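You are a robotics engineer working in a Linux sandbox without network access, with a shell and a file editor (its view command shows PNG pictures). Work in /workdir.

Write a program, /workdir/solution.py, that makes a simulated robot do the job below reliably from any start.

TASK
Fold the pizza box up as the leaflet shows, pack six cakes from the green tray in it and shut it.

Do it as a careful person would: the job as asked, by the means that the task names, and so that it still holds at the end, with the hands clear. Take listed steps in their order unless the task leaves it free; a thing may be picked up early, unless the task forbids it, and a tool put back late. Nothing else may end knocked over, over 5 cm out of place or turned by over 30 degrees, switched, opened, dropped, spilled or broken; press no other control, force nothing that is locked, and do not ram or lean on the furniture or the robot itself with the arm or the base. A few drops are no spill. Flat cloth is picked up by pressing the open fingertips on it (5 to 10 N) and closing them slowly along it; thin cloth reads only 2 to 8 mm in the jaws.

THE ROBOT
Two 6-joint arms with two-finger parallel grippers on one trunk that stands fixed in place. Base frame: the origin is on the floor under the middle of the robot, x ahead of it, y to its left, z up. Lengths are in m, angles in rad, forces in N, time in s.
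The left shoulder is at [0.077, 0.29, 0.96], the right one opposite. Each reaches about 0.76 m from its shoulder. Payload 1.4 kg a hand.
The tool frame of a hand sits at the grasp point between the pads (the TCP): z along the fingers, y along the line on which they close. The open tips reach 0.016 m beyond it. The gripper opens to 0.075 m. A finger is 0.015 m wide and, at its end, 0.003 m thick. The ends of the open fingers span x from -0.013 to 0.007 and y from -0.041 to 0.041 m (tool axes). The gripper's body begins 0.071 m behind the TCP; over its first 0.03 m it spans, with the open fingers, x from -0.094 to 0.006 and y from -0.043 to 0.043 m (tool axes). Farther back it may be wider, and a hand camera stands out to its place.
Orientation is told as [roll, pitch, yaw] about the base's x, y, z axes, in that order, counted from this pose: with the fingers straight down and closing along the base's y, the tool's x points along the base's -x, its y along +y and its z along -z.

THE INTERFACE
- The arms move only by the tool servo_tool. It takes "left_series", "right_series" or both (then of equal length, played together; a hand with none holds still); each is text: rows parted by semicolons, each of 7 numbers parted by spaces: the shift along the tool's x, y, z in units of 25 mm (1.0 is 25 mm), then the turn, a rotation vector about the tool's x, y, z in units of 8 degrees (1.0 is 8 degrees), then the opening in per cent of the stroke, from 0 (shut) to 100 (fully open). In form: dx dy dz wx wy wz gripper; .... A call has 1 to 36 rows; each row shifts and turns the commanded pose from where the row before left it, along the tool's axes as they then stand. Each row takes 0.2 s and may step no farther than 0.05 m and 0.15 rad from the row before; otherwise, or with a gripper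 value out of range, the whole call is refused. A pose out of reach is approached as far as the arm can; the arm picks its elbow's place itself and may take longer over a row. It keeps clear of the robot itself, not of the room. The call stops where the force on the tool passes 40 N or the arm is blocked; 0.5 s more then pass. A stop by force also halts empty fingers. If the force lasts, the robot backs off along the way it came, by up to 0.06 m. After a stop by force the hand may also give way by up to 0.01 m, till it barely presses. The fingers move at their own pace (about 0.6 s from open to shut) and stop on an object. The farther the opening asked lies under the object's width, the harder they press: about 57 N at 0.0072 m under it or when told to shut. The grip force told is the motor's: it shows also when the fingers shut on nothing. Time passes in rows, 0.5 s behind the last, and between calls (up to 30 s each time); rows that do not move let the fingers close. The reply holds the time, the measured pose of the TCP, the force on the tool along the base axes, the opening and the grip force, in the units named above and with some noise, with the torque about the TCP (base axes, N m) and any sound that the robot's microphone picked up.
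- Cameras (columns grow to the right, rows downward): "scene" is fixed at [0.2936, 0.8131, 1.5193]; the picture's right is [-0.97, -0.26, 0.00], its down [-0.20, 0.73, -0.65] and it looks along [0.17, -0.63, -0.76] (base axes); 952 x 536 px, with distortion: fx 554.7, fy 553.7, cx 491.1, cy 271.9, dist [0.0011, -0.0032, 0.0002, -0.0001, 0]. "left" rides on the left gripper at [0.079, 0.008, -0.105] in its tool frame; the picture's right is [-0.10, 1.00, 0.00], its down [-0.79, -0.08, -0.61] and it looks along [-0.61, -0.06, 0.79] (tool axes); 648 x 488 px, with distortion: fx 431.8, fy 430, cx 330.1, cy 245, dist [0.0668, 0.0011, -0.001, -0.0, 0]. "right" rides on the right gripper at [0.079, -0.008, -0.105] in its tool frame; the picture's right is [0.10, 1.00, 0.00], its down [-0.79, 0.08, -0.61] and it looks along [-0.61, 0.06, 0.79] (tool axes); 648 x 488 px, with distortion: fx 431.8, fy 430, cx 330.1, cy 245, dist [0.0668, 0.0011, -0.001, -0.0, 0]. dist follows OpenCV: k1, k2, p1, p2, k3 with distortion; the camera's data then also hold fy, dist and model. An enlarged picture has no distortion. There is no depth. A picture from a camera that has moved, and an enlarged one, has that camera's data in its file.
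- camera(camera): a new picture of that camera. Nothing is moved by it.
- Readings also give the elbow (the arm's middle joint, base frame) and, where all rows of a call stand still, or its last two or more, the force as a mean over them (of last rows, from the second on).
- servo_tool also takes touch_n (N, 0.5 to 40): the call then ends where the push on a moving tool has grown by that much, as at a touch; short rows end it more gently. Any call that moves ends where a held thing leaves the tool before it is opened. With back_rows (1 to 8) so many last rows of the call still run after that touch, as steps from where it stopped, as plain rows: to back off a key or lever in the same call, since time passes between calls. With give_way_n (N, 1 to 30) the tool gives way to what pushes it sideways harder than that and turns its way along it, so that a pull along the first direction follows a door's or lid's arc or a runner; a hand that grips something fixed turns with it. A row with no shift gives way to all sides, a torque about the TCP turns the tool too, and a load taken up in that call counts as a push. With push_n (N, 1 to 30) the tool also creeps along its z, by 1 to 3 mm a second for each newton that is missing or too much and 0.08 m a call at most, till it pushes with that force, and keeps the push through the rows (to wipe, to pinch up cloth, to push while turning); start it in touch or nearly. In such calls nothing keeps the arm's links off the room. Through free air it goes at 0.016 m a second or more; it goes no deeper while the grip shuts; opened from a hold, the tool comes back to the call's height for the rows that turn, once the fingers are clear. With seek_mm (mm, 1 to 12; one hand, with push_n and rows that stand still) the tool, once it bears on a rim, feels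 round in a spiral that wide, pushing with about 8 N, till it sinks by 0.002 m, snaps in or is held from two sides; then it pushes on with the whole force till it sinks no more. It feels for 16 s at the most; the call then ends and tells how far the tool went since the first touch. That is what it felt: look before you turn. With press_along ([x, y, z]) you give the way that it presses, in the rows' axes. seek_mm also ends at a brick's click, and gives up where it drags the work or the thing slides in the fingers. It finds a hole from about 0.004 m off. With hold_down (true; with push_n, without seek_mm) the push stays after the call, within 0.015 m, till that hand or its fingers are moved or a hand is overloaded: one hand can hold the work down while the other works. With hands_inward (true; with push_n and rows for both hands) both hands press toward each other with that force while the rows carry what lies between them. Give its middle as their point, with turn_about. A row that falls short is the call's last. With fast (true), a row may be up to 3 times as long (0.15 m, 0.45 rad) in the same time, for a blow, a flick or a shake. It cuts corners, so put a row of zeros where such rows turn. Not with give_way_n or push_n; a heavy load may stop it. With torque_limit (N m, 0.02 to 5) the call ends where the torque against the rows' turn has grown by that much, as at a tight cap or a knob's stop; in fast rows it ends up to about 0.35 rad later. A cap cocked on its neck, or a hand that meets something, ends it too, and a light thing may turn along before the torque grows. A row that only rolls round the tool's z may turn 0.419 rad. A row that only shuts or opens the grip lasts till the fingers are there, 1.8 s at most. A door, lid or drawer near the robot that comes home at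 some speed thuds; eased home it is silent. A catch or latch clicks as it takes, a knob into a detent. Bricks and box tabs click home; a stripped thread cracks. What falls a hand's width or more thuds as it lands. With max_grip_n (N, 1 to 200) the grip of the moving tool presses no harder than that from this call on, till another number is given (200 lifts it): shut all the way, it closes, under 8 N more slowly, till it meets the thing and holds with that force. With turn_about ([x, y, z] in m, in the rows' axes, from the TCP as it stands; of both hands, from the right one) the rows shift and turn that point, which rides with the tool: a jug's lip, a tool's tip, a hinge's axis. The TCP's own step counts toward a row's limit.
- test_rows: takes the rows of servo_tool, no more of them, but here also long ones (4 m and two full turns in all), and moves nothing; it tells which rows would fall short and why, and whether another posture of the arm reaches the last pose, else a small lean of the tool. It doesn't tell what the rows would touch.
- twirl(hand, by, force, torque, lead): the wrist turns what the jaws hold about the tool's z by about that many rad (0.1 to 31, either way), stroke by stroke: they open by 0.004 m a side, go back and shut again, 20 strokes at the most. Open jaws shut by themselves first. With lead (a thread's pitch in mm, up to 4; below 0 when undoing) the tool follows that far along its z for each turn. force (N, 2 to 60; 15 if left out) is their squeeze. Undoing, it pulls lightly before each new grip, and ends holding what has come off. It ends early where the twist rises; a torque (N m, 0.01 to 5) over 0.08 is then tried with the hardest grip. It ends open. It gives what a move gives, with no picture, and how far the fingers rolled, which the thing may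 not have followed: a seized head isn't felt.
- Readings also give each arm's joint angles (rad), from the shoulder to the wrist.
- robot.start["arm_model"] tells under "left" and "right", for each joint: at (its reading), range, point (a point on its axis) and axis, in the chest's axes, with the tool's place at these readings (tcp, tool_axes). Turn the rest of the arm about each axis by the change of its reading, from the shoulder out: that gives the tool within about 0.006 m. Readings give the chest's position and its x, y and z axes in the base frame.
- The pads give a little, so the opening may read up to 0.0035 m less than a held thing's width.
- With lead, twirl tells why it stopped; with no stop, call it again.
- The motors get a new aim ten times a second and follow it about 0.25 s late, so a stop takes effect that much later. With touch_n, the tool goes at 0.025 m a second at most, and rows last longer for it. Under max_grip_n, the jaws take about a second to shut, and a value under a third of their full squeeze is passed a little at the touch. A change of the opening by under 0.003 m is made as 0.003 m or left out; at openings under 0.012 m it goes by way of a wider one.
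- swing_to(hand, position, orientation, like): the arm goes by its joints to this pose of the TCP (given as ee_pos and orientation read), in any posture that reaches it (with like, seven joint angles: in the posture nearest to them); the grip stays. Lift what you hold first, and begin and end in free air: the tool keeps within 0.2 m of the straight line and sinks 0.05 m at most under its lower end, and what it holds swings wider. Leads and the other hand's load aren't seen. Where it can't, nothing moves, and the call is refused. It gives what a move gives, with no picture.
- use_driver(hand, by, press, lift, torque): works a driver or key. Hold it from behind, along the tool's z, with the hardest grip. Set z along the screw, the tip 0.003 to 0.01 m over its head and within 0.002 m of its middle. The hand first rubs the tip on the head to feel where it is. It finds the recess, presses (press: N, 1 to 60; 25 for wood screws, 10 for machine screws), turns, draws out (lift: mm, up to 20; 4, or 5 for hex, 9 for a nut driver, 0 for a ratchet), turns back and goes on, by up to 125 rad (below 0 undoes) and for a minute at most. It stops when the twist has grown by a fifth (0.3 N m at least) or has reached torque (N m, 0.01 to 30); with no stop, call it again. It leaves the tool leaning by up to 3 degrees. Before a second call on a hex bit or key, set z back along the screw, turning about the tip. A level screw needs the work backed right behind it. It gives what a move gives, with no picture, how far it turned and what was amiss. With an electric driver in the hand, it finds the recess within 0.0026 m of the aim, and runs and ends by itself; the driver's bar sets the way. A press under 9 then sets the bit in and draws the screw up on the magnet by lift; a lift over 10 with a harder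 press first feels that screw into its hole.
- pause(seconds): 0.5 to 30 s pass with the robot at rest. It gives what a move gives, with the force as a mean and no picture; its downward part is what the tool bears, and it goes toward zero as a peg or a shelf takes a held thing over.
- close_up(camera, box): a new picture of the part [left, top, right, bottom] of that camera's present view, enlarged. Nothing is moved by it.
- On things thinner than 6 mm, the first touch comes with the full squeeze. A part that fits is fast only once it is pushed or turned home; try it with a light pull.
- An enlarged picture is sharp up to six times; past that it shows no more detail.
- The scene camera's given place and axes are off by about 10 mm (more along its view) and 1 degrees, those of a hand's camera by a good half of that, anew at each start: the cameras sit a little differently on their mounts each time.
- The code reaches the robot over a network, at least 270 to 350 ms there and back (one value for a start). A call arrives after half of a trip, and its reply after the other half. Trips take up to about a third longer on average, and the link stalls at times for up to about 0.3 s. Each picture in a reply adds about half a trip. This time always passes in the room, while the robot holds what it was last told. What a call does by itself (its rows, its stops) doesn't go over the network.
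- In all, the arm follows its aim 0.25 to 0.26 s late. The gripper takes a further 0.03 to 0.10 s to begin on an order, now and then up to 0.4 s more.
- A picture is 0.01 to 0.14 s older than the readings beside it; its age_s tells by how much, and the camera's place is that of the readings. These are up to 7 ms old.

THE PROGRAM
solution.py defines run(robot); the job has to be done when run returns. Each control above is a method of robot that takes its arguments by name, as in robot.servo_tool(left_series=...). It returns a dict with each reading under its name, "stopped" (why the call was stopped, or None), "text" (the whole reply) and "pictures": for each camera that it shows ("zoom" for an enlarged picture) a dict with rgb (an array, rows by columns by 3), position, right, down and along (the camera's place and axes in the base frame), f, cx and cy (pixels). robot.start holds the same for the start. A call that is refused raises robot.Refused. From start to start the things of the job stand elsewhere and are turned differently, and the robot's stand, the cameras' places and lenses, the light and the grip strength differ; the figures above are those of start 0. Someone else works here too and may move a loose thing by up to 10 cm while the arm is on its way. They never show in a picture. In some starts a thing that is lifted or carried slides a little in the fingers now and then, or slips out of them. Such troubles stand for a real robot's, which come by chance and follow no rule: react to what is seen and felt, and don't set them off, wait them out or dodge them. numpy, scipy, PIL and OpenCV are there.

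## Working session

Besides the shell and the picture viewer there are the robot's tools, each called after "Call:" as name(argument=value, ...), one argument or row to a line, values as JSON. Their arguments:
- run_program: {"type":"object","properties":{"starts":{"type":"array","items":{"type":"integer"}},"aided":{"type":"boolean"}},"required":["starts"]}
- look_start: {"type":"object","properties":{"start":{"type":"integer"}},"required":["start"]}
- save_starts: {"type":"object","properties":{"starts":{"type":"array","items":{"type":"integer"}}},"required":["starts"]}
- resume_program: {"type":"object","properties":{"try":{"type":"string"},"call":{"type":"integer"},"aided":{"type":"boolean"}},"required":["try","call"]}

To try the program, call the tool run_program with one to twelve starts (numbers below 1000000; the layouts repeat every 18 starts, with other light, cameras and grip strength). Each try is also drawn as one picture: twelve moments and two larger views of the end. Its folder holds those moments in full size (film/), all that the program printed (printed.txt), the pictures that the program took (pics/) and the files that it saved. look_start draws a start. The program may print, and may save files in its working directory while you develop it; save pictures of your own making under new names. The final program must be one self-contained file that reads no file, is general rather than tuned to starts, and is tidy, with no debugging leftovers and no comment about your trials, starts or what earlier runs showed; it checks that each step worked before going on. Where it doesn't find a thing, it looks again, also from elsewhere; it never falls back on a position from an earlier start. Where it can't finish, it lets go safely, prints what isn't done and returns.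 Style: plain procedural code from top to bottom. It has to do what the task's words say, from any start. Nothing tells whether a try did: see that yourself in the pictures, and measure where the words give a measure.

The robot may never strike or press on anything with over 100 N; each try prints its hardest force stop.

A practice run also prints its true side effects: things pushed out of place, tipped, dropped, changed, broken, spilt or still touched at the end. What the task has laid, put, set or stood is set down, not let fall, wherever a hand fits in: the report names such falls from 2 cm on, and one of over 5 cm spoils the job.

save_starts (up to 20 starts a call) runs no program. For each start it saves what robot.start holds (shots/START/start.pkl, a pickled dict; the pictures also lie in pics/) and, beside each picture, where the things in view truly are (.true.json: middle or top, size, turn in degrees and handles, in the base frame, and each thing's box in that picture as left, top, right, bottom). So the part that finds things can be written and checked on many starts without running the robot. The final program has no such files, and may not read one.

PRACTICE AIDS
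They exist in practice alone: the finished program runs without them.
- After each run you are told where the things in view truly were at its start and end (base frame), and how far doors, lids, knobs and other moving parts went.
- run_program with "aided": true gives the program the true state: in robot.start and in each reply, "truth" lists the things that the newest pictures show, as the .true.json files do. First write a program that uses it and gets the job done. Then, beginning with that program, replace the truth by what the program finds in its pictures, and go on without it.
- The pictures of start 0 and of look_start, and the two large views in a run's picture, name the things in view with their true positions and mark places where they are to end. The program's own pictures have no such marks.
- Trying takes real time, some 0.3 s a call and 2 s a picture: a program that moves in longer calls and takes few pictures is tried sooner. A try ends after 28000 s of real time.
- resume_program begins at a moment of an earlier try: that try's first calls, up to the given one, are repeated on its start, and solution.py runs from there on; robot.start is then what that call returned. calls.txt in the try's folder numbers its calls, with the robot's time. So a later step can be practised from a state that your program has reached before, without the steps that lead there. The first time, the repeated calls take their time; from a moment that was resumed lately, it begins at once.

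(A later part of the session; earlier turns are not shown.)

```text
truly, at the end (base frame, m): pizza box middle [0.352, -0.045, 0.752], turned -6.0 degrees; cake middle [0.406, -0.013, 0.763], turned -151.0 degrees; pizza box inside top [0.352, -0.043, 0.754], turned -6.0 degrees; cake middle [0.355, -0.008, 0.763], turned -134.0 degrees; cake middle [0.299, -0.005, 0.763], turned -118.0 degrees; cake middle [0.407, -0.066, 0.77], turned -103.0 degrees; cake middle [0.349, -0.058, 0.769], turned -114.0 degrees; cake middle [0.296, -0.053, 0.77], turned 169.0 degrees; green tray middle [0.436, -0.221, 0.747], turned -126.0 degrees; pizza box wall top middle [0.344, -0.115, 0.814], turned to 83.5 degrees (shut 90.0, open 0.0); pizza box front wall middle [0.343, -0.122, 0.789], turned to 89.5 degrees (shut 90.0, open 0.0); pizza box lid flap middle [0.38, 0.211, 0.849], turned to 58.4 degrees (shut 90.0, open 0.0); pizza box inner wall middle [0.344, -0.115, 0.789], turned to 95.6 degrees (shut 90.0, open 0.0); pizza box left lid wing middle [0.277, 0.152, 0.803], turned to 91.9 degrees (shut 90.0, open 0.0); pizza box left side middle [0.252, -0.03, 0.778], turned to 91.2 degrees (shut 90.0, open 0.0); pizza box lid middle [0.373, 0.15, 0.785], turned to 34.2 degrees (shut 90.0, open 0.0)
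truly, parts that move: pizza box left front ear turns from 90 (shut) to 0 (open) degrees: -0 at the start, -73.9 to 138.8 on the way, 89.6 at the end; pizza box inner wall turns from 90 (shut) to 0 (open) degrees: -0 at the start, -0.2 to 109.8 on the way, 95.6 at the end; pizza box wall top turns from 90 (shut) to 0 (open) degrees: -0 at the start, -0.5 to 98.4 on the way, 83.5 at the end; pizza box front wall turns from 90 (shut) to 0 (open) degrees: -0 at the start, -5.7 to 90.6 on the way, 89.5 at the end; pizza box left side turns from 90 (shut) to 0 (open) degrees: 0 at the start, 0 to 159.5 on the way, 91.2 at the end; pizza box left back ear turns from 90 (shut) to 0 (open) degrees: 0 at the start, -73.9 to 156 on the way, 91.5 at the end; pizza box right front ear turns from 90 (shut) to 0 (open) degrees: -0 at the start, -70.8 to 135.5 on the way, 89.6 at the end; pizza box back wall turns from 90 (shut) to 0 (open) degrees: -0 at the start, -1.8 to 71.3 on the way, 7.6 at the end
shut the lid ['TROUBLE the cake is not where it was', 'AGAIN packing the cakes', 'TROUBLE the box was lost from sight', 'TROUBLE final the box was lost from sight'] 4

start 28: the program ran to its end; ended at 2205 s after 736 calls; force stops 0; side effects: none; picture: runs/079_start28/film.png
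truly, at the start (base frame, m): pizza box middle [0.46, 0.209, 0.741], turned -19.0 degrees; cake middle [0.502, -0.197, 0.758], turned -101.0 degrees; pizza box inside top [0.46, 0.21, 0.743], turned -19.0 degrees; cake middle [0.349, -0.167, 0.758], turned -101.0 degrees; cake middle [0.41, -0.261, 0.758], turned -101.0 degrees; cake middle [0.487, -0.275, 0.758], turned -101.0 degrees; cake middle [0.425, -0.182, 0.758], turned -101.0 degrees; cake middle [0.334, -0.246, 0.758], turned -101.0 degrees; pizza box left front ear middle [0.305, 0.148, 0.741], turned to -0.0 degrees (shut 90.0, open 0.0); pizza box inner wall middle [0.407, 0.053, 0.741], turned to -0.0 degrees (shut 90.0, open 0.0); pizza box wall top middle [0.416, 0.08, 0.741], turned to -0.0 degrees (shut 90.0, open 0.0); pizza box front wall middle [0.425, 0.107, 0.741], turned to -0.0 degrees (shut 90.0, open 0.0); green tray middle [0.418, -0.221, 0.747], turned -101.0 degrees; pizza box left side middle [0.34, 0.25, 0.741], turned to 0.0 degrees (shut 90.0, open 0.0); pizza box right front ear middle [0.545, 0.066, 0.741], turned to -0.0 degrees (shut 90.0, open 0.0); pizza box left back ear middle [0.374, 0.351, 0.741], turned to 0.0 degrees (shut 90.0, open 0.0)
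truly, at the end (base frame, m): green tray middle [0.418, -0.221, 0.747], turned -101.0 degrees; pizza box left back ear middle [0.337, 0.183, 0.767], turned to 89.5 degrees (shut 90.0, open 0.0); pizza box back wall middle [0.408, 0.198, 0.767], turned to 87.6 degrees (shut 90.0, open 0.0)
truly, parts that move: pizza box left front ear turns from 90 (shut) to 0 (open) degrees: -0 at the start, -43.4 to 139.1 on the way, 89.6 at the end; pizza box inner wall turns from 90 (shut) to 0 (open) degrees: -0 at the start, -0.1 to 109.1 on the way, 92.7 at the end; pizza box wall top turns from 90 (shut) to 0 (open) degrees: -0 at the start, -0.4 to 98.1 on the way, 86.5 at the end; pizza box front wall turns from 90 (shut) to 0 (open) degrees: -0 at the start, -2.7 to 90.6 on the way, 89.4 at the end; pizza box left side turns from 90 (shut) to 0 (open) degrees: 0 at the start, 0 to 160.1 on the way, 90.2 at the end; pizza box right front ear turns from 90 (shut) to 0 (open) degrees: -0 at the start, -35.1 to 131.5 on the way, 89.6 at the end; pizza box left back ear turns from 90 (shut) to 0 (open) degrees: 0 at the start, -43.4 to 156.6 on the way, 89.5 at the end; pizza box back wall turns from 90 (shut) to 0 (open) degrees: -0 at the start, -1.7 to 90.5 on the way, 87.6 at the end
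DONE ['AGAIN folding the far wing', 'AGAIN folding the far wing', 'AGAIN shutting the lid'] 3
```

```bash
cd /workdir && for s in 29 23; do echo "--- $s"; awk '/^=== rolling/{p=1} p' runs/079_start$s/dbg.txt | cut -c1-175 | grep -v "^locate\|look\|AGAIN\|^roll" | head -36; done
```

```text
--- 29
=== rolling over the front wall try 0 t=914 call 299 real 937 cpu 99
plan 0.46 right [-0.015, 1.0, 30.0] room24/52 m0.28 | hold [-50  40] lean33 m0.89 apart60 card13 F-18
plan 0.22 right [-0.015, 48.0] room24/74 m0.77 | hold [ 55 -79] lean22 m0.32 apart43 card20 F-21
open t=962 IW=56 | [-18 -71  24] d[-3  0  1] r[1 1 0] F[1 1 0] g25
pressed t=977 FS=90 | [ 53 -74  49] d[-2  4 -7] r[2 0 0] F[ 0  2 23] g0 | [-17 -71  24] d[-2  0  2] r[1 0 0] F[0 1 0] g25
shut clicks 0 t=994 box 395,175,-5/0 IW=86 FW=89 WT=81 | [ 54 -77  53] d[-1  2 -3] r[0 0 0] F[-1  1 10] g0 | [-17 -76  23] d[-2  3  1] r[ 2  0 -1] F[-2 -2  8] g16
eased clicks 0 t=998 IW=87 | [ 53 -75  50] d[-2  3 -6] r[1 1 0] F[ 0  0 23] g0 | [-17 -76  23] d[-2  3  1] r[ 2  0 -1] F[-1  1  6] g16
slipped clicks 0 t=1000 
shut clicks 0 t=1004 box 393,174,-4/0 IW=104 FW=90 WT=70 | [ 54 -77  54] d[-1  2 -2] r[0 0 1] F[ 1  2 12] g0 | [-17 -79  22] d[-2  0 -1] r[1 0 0] F[-1 -2  6] g12
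  >> heard: click, click
eased clicks 2 t=1008 IW=96 WT=84 | [ 54 -76  50] d[-1  3 -6] r[0 0 0] F[ 1  1 22] g0 | [-17 -81  20] d[-2 -2 -2] r[0 0 0] F[1 2 2] g9
slipped clicks 2 t=1010 IW=85 WT=95
set t=1010 box 393,173,-4/0  | [ 54 -75  49] d[-1  4 -7] r[1 0 0] F[ 0  1 24] g0 | [-20 -85  17] d[-5 -6 -5] r[-1  1  0] F[ 0  0 -1] g24
  seen [394. 175.  -4.] err [ 2.6 -1.6 -0.4] FW 81/90 WT 87/95 IW 94/84 FBE -30/-30 NBE -11/-11
=== rolling over the front wall try 1 t=1058 call 346 real 1085 cpu 112
plan 0.48 right [-0.03, 1.0, 12.0] room51/75 m0.29 | hold [ 0 40] lean30 m0.72 apart72 card11 F-18
plan 0.20 right [-0.015, 48.0] room26/44 m0.78 | hold [ 80 -79] lean22 m0.32 apart65 card17 F-20
open t=1101  | [-17 -75  17] d[-2 -4 -5] r[-1  0  0] F[ 0  2 -1] g24
pressed t=1114 IW=84 WT=95 | [ 78 -74  50] d[-2  5 -6] r[3 1 0] F[ 0  0 23] g0 | [-17 -75  18] d[-2 -4 -5] r[-1  0  0] F[0 1 0] g24
shut clicks 0 t=1132 IW=86 | [ 78 -76  52] d[-2  3 -4] r[2 1 0] F[0 0 9] g0 | [-17 -80  15] d[-2 -1 -7] r[0 0 0] F[0 1 3] g9
eased clicks 0 t=1136 box 393,173,-5/0  | [ 78 -75  50] d[-3  4 -6] r[3 1 0] F[ 1  1 24] g0 | [-17 -80  15] d[-2 -1 -7] r[0 0 0] F[0 3 4] g9
slipped clicks 0 t=1138 box 392,173,-4/0 
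shut clicks 0 t=1142 box 389,170,-2/0  | [ 78 -76  52] d[-2  3 -4] r[2 2 0] F[ 0  1 10] g0 | [-19 -85  13] d[-4 -6 -9] r[-1  1  0] F[2 2 3] g9
eased clicks 0 t=1146  | [ 77 -74  49] d[-3  5 -7] r[3 2 0] F[ 1  1 23] g0 | [-19 -85  13] d[ -4  -6 -10] r[-1  1  1] F[1 3 3] g9
slipped clicks 0 t=1148 
shut clicks 0 t=1153 box 389,169,-2/0  | [ 78 -76  52] d[-2  3 -4] r[2 1 0] F[-3  0  9] g0 | [-20 -86  12] d[ -5  -7 -10] r[-1  1  1] F[1 1 3] g9
eased clicks 0 t=1157  | [ 78 -74  50] d[-2  4 -6] r[2 2 0] F[-1  0 23] g0 | [-21 -85  12] d[ -6  -6 -11] r[-1  1  1] F[1 2 2] g9
slipped clicks 0 t=1159 
shut clicks 0 t=1163 box 389,168,-2/0  | [ 78 -77  52] d[-2  2 -4] r[2 1 0] F[-1  1 10] g0 | [-23 -87  10] d[ -8  -8 -13] r[-1  2  1] F[0 1 1] g9
eased clicks 0 t=1167  | [ 78 -75  49] d[-2  4 -7] r[2 2 0] F[ 1  1 23] g0 | [-23 -86  10] d[ -8  -7 -13] r[-1  2  1] F[ 0 -1  3] g9
slipped clicks 0 t=1169 
  seen [390. 170.  -2.] err [ 2.3 -1.1  0.1] FW 87/90 WT 86/95 IW 90/85 FBE -30/-29 NBE -11/-11
=== rolling over the front wall try 2 t=1190 call 395 real 1262 cpu 125
plan 0.47 right [-0.015, 1.0, 18.0] room51/79 m0.39 | hold [ 0 40] lean30 m0.73 apart79 card9 F-18
plan 0.22 right [-0.015, 48.0] room25/50 m0.80 | hold [ 80 -79] lean22 m0.28 apart64 card17 F-20
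open t=1221 IW=85 | [-16 -74  19] d[-1 -3 -4] r[-1  0  0] F[ 1  2 -1] g25
--- 23
=== rolling over the front wall try 0 t=771 call 254 real 746 cpu 85
plan 0.47 right [0.0, 1.0, 30.0] room38/48 m0.32 | hold [-50  40] lean33 m0.86 apart69 card13 F-18
  >> stopped in row 4 (right hand): the held thing left the tool; the commanded pose is now the measured one
plan 0.22 right [-0.015, 48.0] room21/177 m0.83 | hold [ 80 -79] lean22 m0.36 apart53 card17 F-20
open t=822 IW=61 WT=94 | [ -4 -68  26] d[11  3  4] r[ 2 -2 -1] F[2 3 0] g25
pressed t=837 box 390,167,-6/0 IW=58 WT=97 FS=90 | [ 81 -75  48] d[ 1  4 -8] r[ 4 -1  0] F[-2 -1 22] g0 | [ -7 -68  26] d[8 3 4] r[ 2 -2 -1] F[3 3 0] g25
shut clicks 0 t=855 box 391,168,-6/0 IW=86 WT=81 | [ 81 -78  52] d[ 1  1 -4] r[2 0 0] F[ 0  0 13] g0 | [ -9 -72  24] d[6 7 2] r[ 3 -1 -1] F[2 2 6] g16
eased clicks 0 t=858 IW=88 WT=80 | [ 81 -76  50] d[ 1  3 -6] r[3 0 0] F[-2  0 23] g0 | [ -9 -72  24] d[6 7 2] r[ 3 -1 -1] F[2 2 4] g16
slipped clicks 0 t=860 
shut clicks 0 t=865 box 390,167,-5/0 IW=102 WT=72 | [ 81 -77  53] d[ 1  1 -3] r[2 0 0] F[ 0  2 13] g0 | [-11 -76  21] d[ 4  3 -1] r[ 2  0 -1] F[ 0 -1  6] g12
eased clicks 0 t=869 box 389,167,-5/0 IW=107 | [ 80 -77  51] d[ 0  2 -5] r[2 0 0] F[ 0  0 23] g0 | [-11 -77  22] d[ 4  2 -1] r[2 0 0] F[1 1 3] g10
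slipped clicks 0 t=871 WT=70
shut clicks 0 t=875 box 386,163,-3/0 IW=109 | [ 80 -78  53] d[ 0  1 -3] r[2 0 0] F[-2  0  9] g0 | [-15 -81  18] d[ 0 -2 -4] r[0 1 1] F[1 0 3] g9
  >> heard: click, click
eased clicks 2 t=879 IW=100 WT=81 | [ 81 -75  49] d[ 0  3 -7] r[3 0 0] F[ 0 -1 22] g0 | [-15 -81  17] d[ 0 -2 -5] r[0 1 1] F[1 0 3] g9
slipped clicks 2 t=881 box 386,162,-3/0 IW=85 WT=94
set t=881  | [ 81 -75  48] d[ 0  4 -8] r[3 0 0] F[-1  0 23] g0 | [-17 -85  16] d[-2 -6 -7] r[-1  1  1] F[ 0  1 -1] g24
  seen [378. 165.  -4.] err [ 2.3 -0.5 -0.6] FW 81/90 WT 85/94 IW 91/85 FBE -34/-29 NBE -14/-12
=== rolling over the front wall try 1 t=929 call 308 real 948 cpu 99
plan 0.48 right [-0.03, 1.0, 6.0] room59/124 m0.28 | hold [ 0 40] lean30 m0.80 apart80 card9 F-18
plan 0.19 right [-0.015, 48.0] room16/186 m0.85 | hold [ 80 -79] lean22 m0.33 apart52 card17 F-20
open t=972  | [-15 -75  19] d[ 0 -4 -4] r[-1  0  0] F[0 2 0] g24
pressed t=986 IW=85 WT=95 | [ 76 -71  46] d[ -5   7 -10] r[ 5  2 -1] F[-1 -1 27] g0 | [-15 -75  19] d[ 0 -4 -3] r[-1  0  0] F[ 1  2 -1] g24
shut clicks 0 t=1004 IW=87 | [ 77 -75  50] d[-3  4 -6] r[ 4  2 -1] F[-1  0 12] g0 | [-16 -80  17] d[-1 -1 -6] r[0 0 0] F[0 4 3] g9
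eased clicks 0 t=1007  | [ 76 -72  47] d[-4  7 -9] r[ 5  2 -1] F[-1  0 25] g0 | [-16 -80  16] d[-1 -1 -6] r[0 0 0] F[0 2 3] g9
slipped clicks 0 t=1009 box 379,168,-3/0 
shut clicks 0 t=1014 box 377,166,-1/0  | [ 77 -76  50] d[-3  3 -6] r[ 4  2 -1] F[ 2  1 13] g0 | [-18 -84  13] d[-3 -5 -9] r[-1  1  0] F[0 2 1] g9
eased clicks 0 t=1018  | [ 75 -72  46] d[ -5   6 -10] r[ 4  2 -1] F[ 0  0 25] g0 | [-18 -84  13] d[-3 -5 -9] r[-1  1  1] F[0 0 2] g9
slipped clicks 0 t=1020 
shut clicks 0 t=1024 box 376,164,-1/0  | [ 77 -76  50] d[-3  3 -6] r[ 4  2 -1] F[-3  1 13] g0 | [-19 -86  12] d[ -4  -7 -10] r[-1  1  1] F[0 2 2] g9
eased clicks 0 t=1028  | [ 76 -73  46] d[ -4   6 -10] r[ 4  2 -1] F[ 0  0 25] g0 | [-19 -86  12] d[ -4  -7 -10] r[-1  1  1] F[-1  1  3] g9
slipped clicks 0 t=1030 
shut clicks 0 t=1034 box 376,164,0/0  | [ 77 -76  50] d[-3  3 -6] r[ 4  2 -1] F[-1  1 12] g0 | [-19 -87  11] d[ -4  -8 -11] r[-1  1  1] F[1 2 1] g9
eased clicks 0 t=1038  | [ 75 -73  46] d[ -5   6 -10] r[ 4  3 -1] F[ 1 -1 24] g0 | [-19 -86  11] d[ -4  -7 -11] r[-1  2  1] F[0 1 2] g9
slipped clicks 0 t=1040 box 376,163,0/0 
  seen [374. 158.  -0.] err [ 1.4 -1.1 -0.3] FW 82/90 WT 88/95 IW 93/84 FBE -30/-29 NBE -12/-12
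```

```bash
cd /workdir && for s in 27 35 25; do echo "--- $s"; awk '/^=== shutting/{p=1} p' runs/079_start$s/dbg.txt | cut -c1-190 | grep -v "^locate\|look\|AGAIN" | head -18; grep -B1 "=== shutting the lid try 0" runs/079_start$s/dbg.txt | head -1; done
```

```text
--- 27
=== shutting the lid try 0 t=1834 call 615 real 2024 cpu 256
TIGHT route left -10
sq [-1. 43.] [-4 30] F[0 0] t=1900 box 413,140,6/0 BW=5
over t=1906  | [-19  55  65] d[-5 -1 -2] r[0 1 0] F[ 1 -1 -1] g75 | [  3 -94 117] d[ 3 -1  4] r[ 0 -1  0] F[1 0 0] g36
sq [ 1. 43.] [22 43] F[0 1] t=1909 
sq [-10.  45.] [ 6 32] F[1 1] t=1911 
sq [-24.  48.] [-13  34] F[1 1] t=1914 
sq [-30.  50.] [-16  21] F[0 4] t=1917 
sq [-4. 44.] [ 8 22] F[-1  0] t=1919 box 414,117,7/0 
sq [-4. 44.] [35 32] F[ 0 -1] t=1922 box 415,115,7/0 
above t=1929 L=12 | [ -5 153  90] d[ 0  1 -1] r[1 0 0] F[-2 -1 -1] g75 | [ -1 -42  86] d[-1  0 -4] r[0 0 0] F[0 0 0] g0
home t=1932  | [ -4 153  90] d[ 0  1 -1] r[1 0 0] F[-1 -1  1] g75 | [ -6 -45  44] d[ -6  -4 -11] r[-2  1 -1] F[0 0 1] g0
  seen [416. 119.   8.] err [3.9 0.  0.8] BW 1/6 L 15/12 LF 90/62 FW 82/92
=== shutting the lid try 1 t=1958 call 651 real 2131 cpu 263
sq [ 0. 43.] [-4 28] F[0 0] t=2000 box 411,141,8/0 
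over t=2006  | [-18  56  65] d[-3 -1 -1] r[0 0 0] F[ 1  0 -2] g75 | [  0 -94 113] d[0 0 0] r[0 0 0] F[-1  0  1] g36
sq [ 1. 43.] [22 46] F[0 0] t=2009 
sq [-9. 46.] [ 6 34] F[0 0] t=2011 
  seen [417. 117.   7.] err [ 1.8 -0.3  1.2] BW 16/18 L 43/40 LF 53/66 FW 82/92
--- 35
=== shutting the lid try 0 t=1829 call 606 real 2001 cpu 279
sq [16. 61.] [54 14] F[13  5] t=1872 box 439,68,7/2 FW=90 L=70 LF=90
  >> stopped in row 2 (left hand): the held thing left the tool; the commanded pose is now the measured one
over t=1881 box 359,-6,-11/7 L=44 LF=117 BW=4 | [-18  54  66] d[-4 -3  0] r[0 1 0] F[1 0 0] g75 | [ -1 -94 111] d[-1  0 -1] r[0 0 0] F[-3  0  1] g36
sq [-1. 45.] [18 61] F[0 3] t=1884 box 359,-4,-10/5 LF=116 BW=6
sq [-2. 48.] [ 8 57] F[3 4] t=1886 box 354,6,-10/4 L=57 LF=111 BW=1
sq [-11.  55.] [-10  60] F[5 5] t=1889 box 342,4,-14/5 L=62 BW=3
sq [-17.  54.] [-15  46] F[ 5 10] t=1892 box 338,8,-15/5 L=69 BW=5
sq [-2. 51.] [-5 50] F[-2  3] t=1895 box 331,5,-18/4 L=62 LF=124
sq [-2. 50.] [20 57] F[-1  1] t=1897 box 325,-1,-20/3 L=55 LF=129
above t=1904 box 362,114,-8/1 L=39 LF=93 WT=89 BW=13 | [  1 153  88] d[ 5  2 -4] r[ 1 -2 -1] F[-2 -2  1] g75 | [  3 -40  93] d[3 1 3] r[0 0 0] F[0 1 1] g0
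home t=1907 IW=90 | [  1 153  88] d[ 5  2 -4] r[ 1 -2 -1] F[-2 -1 -1] g75 | [ -5 -46  46] d[-5 -4 -9] r[-1  1  0] F[0 0 2] g0
  seen [416. 119.   7.] err [132.7  -4.9  28.5] BW 88/19 L 90/45 LF 90/98 NBE 98/92 FW 86/93 NW 98/92
  seen [416. 119.   7.] err [ 129.7 -345.9  -33.5] BW 88/19 L 90/44 LF 90/75 NBE 98/92 FW 86/93 NW 98/92
  seen [416. 119.   7.] err [ 129.7 -345.9  -33.5] BW 88/19 L 90/44 LF 90/75 NBE 98/92 FW 86/93 NW 98/92
TROUBLE the box was lost from sight
  seen [416. 119.   7.] err [ 129.7 -345.9  -33.5] BW 88/19 L 90/44 LF 90/75 NBE 98/92 FW 86/93 NW 98/92
  seen [416. 119.   7.] err [ 129.7 -345.9  -33.5] BW 88/19 L 90/44 LF 90/75 NBE 98/92 FW 86/93 NW 98/92
  seen [416. 119.   7.] err [2.7 2.1 0.5] BW 14/16 L 42/40 NBE 98/92 FW 86/93 NW 98/92
--- 25
=== shutting the lid try 0 t=1762 call 598 real 2073 cpu 266
sq [17. 65.] [51 14] F[11  3] t=1806 box 440,66,9/3 L=72 LF=64
over t=1811 box 368,0,-7/7 L=54 LF=87 BW=2 | [-18  54  72] d[-4 -2  5] r[-1  2  1] F[2 1 3] g75 | [ -1 -92 115] d[-1  1  3] r[0 0 0] F[-2  0  1] g37
sq [ 1. 48.] [16 62] F[1 5] t=1814 box 368,2,-6/5 BW=4
sq [ 1. 48.] [ 8 60] F[4 5] t=1817 box 368,3,-6/5 L=58
sq [-10.  56.] [-8 62] F[6 6] t=1820 box 358,-2,-9/5 L=63 LF=86 BW=2
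  >> stopped in row 7 (left hand): the held thing left the tool; the commanded pose is now the measured one
sq [-24.  60.] [-14  51] F[ 4 14] t=1825 box 357,-1,-8/7 L=71 LF=79 FS=90 BW=7
sq [ 2. 46.] [-4 51] F[-2  7] t=1828 box 356,-13,-6/7 L=58 LF=98
sq [ 2. 46.] [26 49] F[-2  2] t=1830 box 352,-43,-5/7 L=48 LF=82
above t=1838 box 352,-45,-6/8 LF=58 L=34 | [ -2 152  90] d[ 2  0 -1] r[ 0 -1 -1] F[-1 -1  0] g75 | [  0 -41  82] d[ 0  0 -8] r[-1 -1  0] F[-1 -1  0] g0
home t=1840  | [ -2 152  90] d[ 2  0 -1] r[ 0 -1 -1] F[-1  0  0] g75 | [ -6 -44  54] d[-6 -3 -1] r[-2  1  0] F[0 1 0] g0
  seen [415. 119.   7.] err [ 67.  160.5  12.8] WT 89/84 BW 88/8 L 90/34 LF 90/58 FW 85/92
  seen [415. 119.   7.] err [ 67.  160.5  12.8] WT 89/84 BW 88/8 L 90/34 LF 90/58 FW 85/92
  seen [415. 119.   7.] err [ 67.  160.5  12.8] WT 89/84 BW 88/8 L 90/34 LF 90/58 FW 85/92
TROUBLE the box was lost from sight
  seen [415. 119.   7.] err [ 67.  160.5  12.8] WT 89/84 BW 88/8 L 90/34 LF 90/58 FW 85/92
  seen [415. 119.   7.] err [ 67.  160.5  12.8] WT 89/84 BW 88/8 L 90/34 LF 90/58 FW 85/92
  seen [415. 119.   7.] err [ 2.   2.5 -0.2] WT 89/84 BW 12/16 L 44/38 LF 59/66 FW 85/92
```

```bash
cd /workdir; cp -r dev /tmp/dev_bak_079; wc -l dev/*.py solution.py; cat dev/main.py dev/full.py dev/dbg.py
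```

```text
   213 dev/act.py
    97 dev/card.py
   113 dev/dbg.py
     5 dev/e16.py
     6 dev/e17.py
    14 dev/e18.py
     7 dev/e19.py
     6 dev/e20.py
    27 dev/e21.py
     5 dev/e22.py
    11 dev/e23.py
     8 dev/e24.py
     6 dev/e25.py
     6 dev/e26.py
     7 dev/e27.py
     7 dev/e28.py
    15 dev/e29.py
     8 dev/e30.py
    23 dev/e31.py
    10 dev/e32.py
     8 dev/e33.py
     6 dev/e34.py
    16 dev/e35.py
    23 dev/e36.py
     4 dev/ed.py
    37 dev/ev.py
    13 dev/evs.py
    18 dev/flapgeo.py
    15 dev/full.py
    17 dev/geo.py
    65 dev/kin.py
    13 dev/lay.py
     6 dev/lg.py
   112 dev/main.py
    22 dev/mkset.py
    50 dev/mock.py
   168 dev/mot.py
    33 dev/old_pinch.py
    25 dev/old_wall.py
    31 dev/ov.py
    12 dev/plan.py
     6 dev/rl.py
    33 dev/scan.py
   302 dev/see.py
    70 dev/see2.py
    14 dev/sheet.py
   819 dev/two.py
   538 dev/two_v1.py
    19 dev/util.py
  1974 solution.py
  5063 total


def back_off():
    """After a mishap, the hands open a little, draw back and rise."""
    for hand in HANDS:
        resync(hand, min(S['reply'][hand + '_grip_width'] + 0.014, OPEN))
    for move in (lambda hand: S['aim', hand], lambda hand: hovering(hand, S['aim', hand], 0.05), lifted):
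        try:
            play({hand: through(hand, [move(hand)], 0.02) + [move(hand)] * 3 for hand in HANDS}, max_grip_n=200)
        except Trouble:
            pass


def attempt(step, *arguments):
    try:
        step(*arguments)
    except Trouble as trouble:
        note('TROUBLE', trouble)  #D
        back_off()
        return False
    return True


def bring(*wishes):
    """Moves the box till it stands about as well as it can."""
    for allowance in 0.025, 0.04, 0.06:
        place, cost, present = best_place(*wishes)
        if present < cost + allowance:
            return
        stage('bring %s %.3f -> %.3f' % (np.round(place * [1000, 1000, 57.3]), present, cost), 0)  #D
        if not attempt(shift, place):
            inspect()


def achieve(what, done, step, verify):
    """Does a step and looks at the result, till it is done."""
    for tries in range(4):
        S['tries'] = tries
        if done():
            return
        stage(what, S['tries'])  #D
        attempt(step)
        if not attempt(verify):
            verify()
    if not done():
        raise Trouble(what)


def fold(name, least, step, *hinges):
    """Folds a panel to at least this angle, or a little less after several tries. The hinges are those to be measured after each."""
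    achieve('folding the ' + name, lambda: angle_of(name) >= least * (1 - 0.035 * S['tries']), step, lambda: inspect(*hinges or [name]))


def raise_and_roll():
    if angle_of('front wall') < 22:
        raise_front()
        inspect('front wall')
    roll_front()


def check_front_wall():
    rolls = [(90, 90)] + [(0, 0), (45, 5), (45, 35), (50, 65)] * (S['clicks'] < 2)
    inspect('front wall', 'near back ear', 'far back ear', guesses=[{'wall top': top, 'inner wall': inner} for top, inner in rolls])


def count_cakes():
    if len(S['cakes']) != 6:
        inspect()
        S['cakes'] = []
        note_cakes(overview('right', on_box(0, 0), 0, 0.36))
        find_cakes()


def job():
    flat, walled, formed, lid = (0.39, 0.22, 17), (0.39, 0.155, -6), (0.42, 0.115, 6), ('back wall', 'lid')
    yield 'find the box and the cakes'
    get_bearings()
    find_cakes()
    S['tray'] = np.array(S['cakes'])
    yield 'fold up the sides'
    bring(flat, (-0.119, -0.06))
    for where in ('near', 'far'):
        fold(where + ' side', 6, lambda: break_side(where))
    for where in ('near', 'far'):
        fold(where + ' side', 86, lambda: fold_side(where), where + ' side', where + ' front ear', where + ' back ear')
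    yield 'fold in the front ears'
    aside = max(S['tray'][:, 1].max() + 0.06, 0)
    bring((0.405, 0.23 + aside, 170 * aside - 13))
    for where in ('near', 'far'):
        fold(where + ' front ear', 74, lambda: fold_ear(where, 'front'), where + ' side', where + ' front ear')
    yield 'raise the front wall and roll it over'
    fold('front wall', 5, break_front)
    fold('front wall', 30, raise_front)
    bring(walled)
    achieve('rolling over the front wall', lambda: angle_of('front wall') > 82 and S['clicks'] >= 2, raise_and_roll, check_front_wall)
    yield 'fold in the back ears'
    bring(walled)
    for where in ('near', 'far'):
        fold(where + ' back ear', 80, lambda: fold_ear(where, 'back'))
    yield 'raise the back wall and the lid'
    achieve('raising the lid', lambda: angle_of('back wall') > 15 and angle_of('lid') > 30, raise_lid, lambda: inspect(*lid))
    yield 'fold in the wings and the lid flap'
    for where in ('near', 'far'):
        fold(where + ' wing', 85, lambda: fold_wing(where), *lid, where + ' wing')
    fold('lid flap', 45, fold_lid_flap, *lid, 'lid flap')
    yield 'pack the cakes'
    bring(formed)
    for left in range(5, -1, -1):
        achieve('packing the cakes', lambda: len(free_slots()) <= left, pack_cake, count_cakes)
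    yield 'shut the lid'
    inspect(*lid)
    achieve('shutting the lid', lambda: angle_of('back wall') > 78 and angle_of('lid') > 82, shut_lid, lambda: inspect(*lid))


def run(robot):
    begin(Counted(robot))
    try:
        for task in job():
            pass
        task = 'DONE'
    except (Trouble, SystemError) as trouble:
        note('TROUBLE final', trouble)
        back_off()
    finally:
        dump()
    park('right'); park('left')
    print(task, FLAGS[:8], len(FLAGS))


import sys, pickle, copy, time, traceback
LOG, PICS, FLAGS, MOCK, AID = [], [], [], False, False
T0 = time.time()
np.set_printoptions(suppress=True, linewidth=250)
def note(*a):
    s = ' '.join(str(x) for x in a)
    if MOCK: return print(s)
    open('dbg.txt', 'a').write(s + '\n')
    if s.startswith(('TROUBLE', 'OVERRIDE', 'AGAIN')): FLAGS.append(s[:60])
def dump():
    if not MOCK: pickle.dump(dict(LOG=LOG, PICS=PICS, clear=S['clear'].astype(np.float16)), open('log.pkl', 'wb'))
def state():
    return copy.deepcopy(({k: v for k, v in S.items() if k not in ('robot', 'reply', 'clear')}, X))
def stage(what, tried):
    note('=== %s try %d t=%.0f call %d real %.0f cpu %.0f' % (what, tried, S['reply']['time'], S.get('calls', 0), time.time() - T0, time.process_time()))
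    if tried: note('AGAIN', what)
    LOG.append(({k: v for k, v in S['reply'].items() if k != 'pictures'} | {'stage': what, 'call': S.get('calls', 0)}, *state())); dump()
    if S['reply']['time'] > S.get('limit', 3300): raise SystemError('too long')
def log():
    r = S['reply']
    extra = [l for l in r['text'].split('\n') if not l.startswith(('time', 'left_', 'right_', 'chest', 'left joints', 'right joints', 'stops so far', 'hardest press')) or 'stopped' in l]
    if ''.join(extra): note('  >>', ' '.join(extra)[:260])
    LOG.append(({k: v for k, v in r.items() if k not in ('pictures', 'truth')} | {'call': -S.get('calls', 0), 'aims': [S['aim', h] for h in HANDS], 'sent': [S['sent', h] for h in HANDS], 'X': dict(X)}, None, None))
def logpic(name, r):
    if 'truth' in r: S['reply'] = dict(S['reply'], truth=r['truth']); S.setdefault('T', {}).update(truth())
    f = sys._getframe(); by = {}
    while f: by[f.f_code.co_name] = {k: f.f_locals[k] for k in ('hinges', 'guesses') if k in f.f_locals}; f = f.f_back
    PICS.append((name, {k: v for k, v in r.items() if k != 'pictures'} | {'call': S.get('calls', 0), 'by': by}, *state()))
class Counted:
    def __init__(s, robot): s.robot, s.start = robot, robot.start
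    def __getattr__(s, name):
        def call(**k):
            S['calls'] = S.get('calls', 0) + 1
            return getattr(s.robot, name)(**k)
        return call
def truth():
    return {t['name'].replace('pizza box ', '').replace('left', 'near').replace('right', 'far').replace('lid wing', 'wing'): t for t in S['reply'].get('truth', []) if t['name'] != 'cake'}
def true_box():
    b = S['T']['pizza box']; return np.array([*b['centre'][:2], (np.radians(b['yaw']) + 1.57) % np.pi - 1.57])
def ab(n): return ''.join(w[0] for w in n.split()).upper()
def show(tag='', hands=()):
    if MOCK: return
    T = truth(); r = S['reply']; s = '%s t=%.0f' % (tag, r['time'])
    if 'pizza box' in T:
        b = T['pizza box']; b = '%.0f,%.0f,%.0f/%s' % (*np.multiply(b['centre'][:2], 1000), b['yaw'], b['tilt'])
        if b != S.get('shownbox'): s += ' box ' + b
        S['shownbox'] = b
    s += ' ' + ' '.join('%s=%.0f' % (ab(n), t['now']) for n, t in T.items() if 'now' in t and abs(t['now'] - S.get('shown' + n, 0)) > 1.4 and not S.update({'shown' + n: t['now']}))
    for h in hands:
        p, R = measured(h); o, B = box_frame(); a = S['aim', h]
        s += ' | %s d%s r%s F%s g%.0f' % (np.round(B.T @ (p - o) * 1000).astype(int), np.round(B.T @ (p - a[0]) * 1000).astype(int), np.round(B.T @ Rotation.from_matrix(R @ a[1].T).as_rotvec(degrees=True)).astype(int), np.round(B.T @ r[h + '_wrist_force']).astype(int), r[h + '_grip_width'] * 1000)
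    note(s)
def peep(tag, hand):
    if not MOCK: picture(hand); show(tag, HANDS)
def info(tag, hand, plane, which=1):
    if MOCK: return
    F = S['reply'][hand + '_wrist_force']
    show('%s %s F%s' % (tag, np.round(fingertip(hand, plane, which) * 1000).astype(int), np.round(np.array([plane[1], UP]) @ F).astype(int)))
def bearings_info():
    if 'T' in S: S['gauge'] = (X['box'] - true_box()) * [1, 1, 0]
    note('bearings box', np.round(X['box'] * [1000, 1000, 57.3]), 'edge %.3f' % S['edge'], 'gauge', np.round(S.get('gauge', np.zeros(3)) * 1000))
def box_error(): return np.round((X['box'] - S['gauge'] - true_box()) * [1000, 1000, 57.3], 1)
def compare(hinges, found):
    if 'gauge' not in S:
        note('  seen', np.round(X['box'] * [1000, 1000, 57.3]), ' '.join('%s %.0f' % (ab(n), angle_of(n)) for n in hinges)); return found
    e = box_error(); T = S['T']
    note('  seen', np.round(X['box'] * [1000, 1000, 57.3]), 'err', e, ' '.join('%s %.0f/%.0f' % (ab(n), angle_of(n), T[n]['now']) for n in NAMES[1:] if n in T and (n in hinges or abs(angle_of(n) - T[n]['now']) > 5)))
    if AID:
        if not found or (abs(e) > [12, 12, 4]).any(): note('OVERRIDE box', found); X['box'] = true_box() + S['gauge']
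        for n in hinges:
            if n in T and abs(angle_of(n) - T[n]['now']) > 8: note('OVERRIDE', n); believe(n, T[n]['now'])
    return found or AID
def look_info(views):
    e = box_error() if 'gauge' in S else np.zeros(3)
    note('  look %.2f' % support(*views), [len(visible_rim(v)[0]) for v in views], 'err', e, *(np.round((measured(v['name'])[0] - supposing_arm(v['name'])) * 1000, 1) for v in views))
    if AID and 'gauge' in S and support(*views) < 0.42 and (abs(e) < [10, 10, 3]).all(): note('OVERRIDE look'); return True
def supposing_arm(h):
    now = X[h]; X[h] = S['calibrated', h]; p = measured(h)[0]; X[h] = now; return p
def cakes_info(view, found):
    T = [np.array(t['centre']) + S['gauge'] for t in S['reply'].get('truth', []) if t['name'] == 'cake' and 'gauge' in S]
    note('  cakes', len(found), 'of', len(T), [tuple(int(x) for x in np.round((c - min(T, key=lambda t: np.linalg.norm(t - c)))[:2] * 1000)) for c in found if T],
         'in', [tuple(int(x) for x in np.round(box_frame()[1].T @ (c - on_box(0, 0)) * 1000))[:2] for c in found if np.linalg.norm(c - on_box(0, 0)) < 0.12])
def resume(robot, run, call):
    D = pickle.load(open('/workdir/runs/%s/log.pkl' % run, 'rb'))
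    r, St, Xs = [l for l in D['LOG'] if l[0].get('call') == call][0]
    S.update(St); X.update(Xs); S['clear'] = D['clear'].astype(np.float32); S['robot'], S['reply'] = Counted(robot), robot.start
    note('resumed', r['stage'], r['time'], robot.start['time'])
WORST = {}
def check(paths):
    if not MOCK: return
    n = max(len(p) for p in paths.values()); P = {h: paths.get(h, [S['aim', h]] * n)[:36] for h in HANDS}
    where = '<'.join([f.name for f in traceback.extract_stack()[::-1] if f.name not in ('check', 'play', 'go', '<lambda>', '<module>', 'achieve', 'run', 'job', 'fold', '<listcomp>')][:2])
    def flag(kind, value, limit):
        if value < limit: note('  !%s %.0f' % (kind, value * 1000), where)
    flag('CLOSE', min(apart(claimed('left', a), claimed('right', b)) for a, b in zip(P['left'], P['right'])), 0.028)
    flag('NEAR', min(apart(spheres('left', a), spheres('right', b)) for a, b in zip(P['left'], P['right'])), 0.02)
    for h in paths:
        B = [spheres(h, a) for a in P[h]]
        flag('REACH ' + h, min(readings(h, a)[1] for a in P[h]), 0.01)
        flag('LOW ' + h, min((C[14:, 2] - C[14:, 3]).min() for C in B) - TABLE, 0.02)
        flag('ROOM ' + h, min(leeway(h, a) for a in P[h]), 0.008)
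        if ('travel' in where or 'park' in where) and not P[h][-1][3].any(): flag('CARD ' + h, min(off_card(C) for C in B), 0.005)
        if len(S['cakes']) and 'cake' not in where: flag('CAKE ' + h, min(apart(C, np.array([(*c[:2], c[2] + 0.012, 0.026) for c in S['cakes']])) for C in B), 0.005)
def plan_info(hand, how, aim, poses, merit):
    h = other(hand); busy = np.vstack([claimed(hand, p) for p in poses])
    hw = [x if isinstance(x, str) else round(float(x), 3) for x in how if not isinstance(x, (dict, tuple, np.ndarray))]
    note('plan %.2f' % merit, hand, hw, 'room%.0f/%.0f' % (min(leeway(hand, p) for p in poses) * 1000, leeway(h, aim) * 1000), 'm%.2f' % margin(hand, *poses), '| hold', np.round(box_frame()[1].T @ (aim[0] - on_box(0, 0)) * 1000).astype(int)[:2], 'lean%.0f' % np.degrees(np.arccos(-aim[1][2, 2])), 'm%.2f' % margin(h, aim), 'apart%.0f' % (apart(claimed(h, aim), busy) * 1000), 'card%.0f' % (off_card(spheres(h, aim)[2:]) * 1000), 'F%.0f' % aim[3][2])
def mock_bearings():
    S['edge'] = S['mock edge']
def mock_cakes(view):
    S['cakes'] = list(S['mock cakes'])
```

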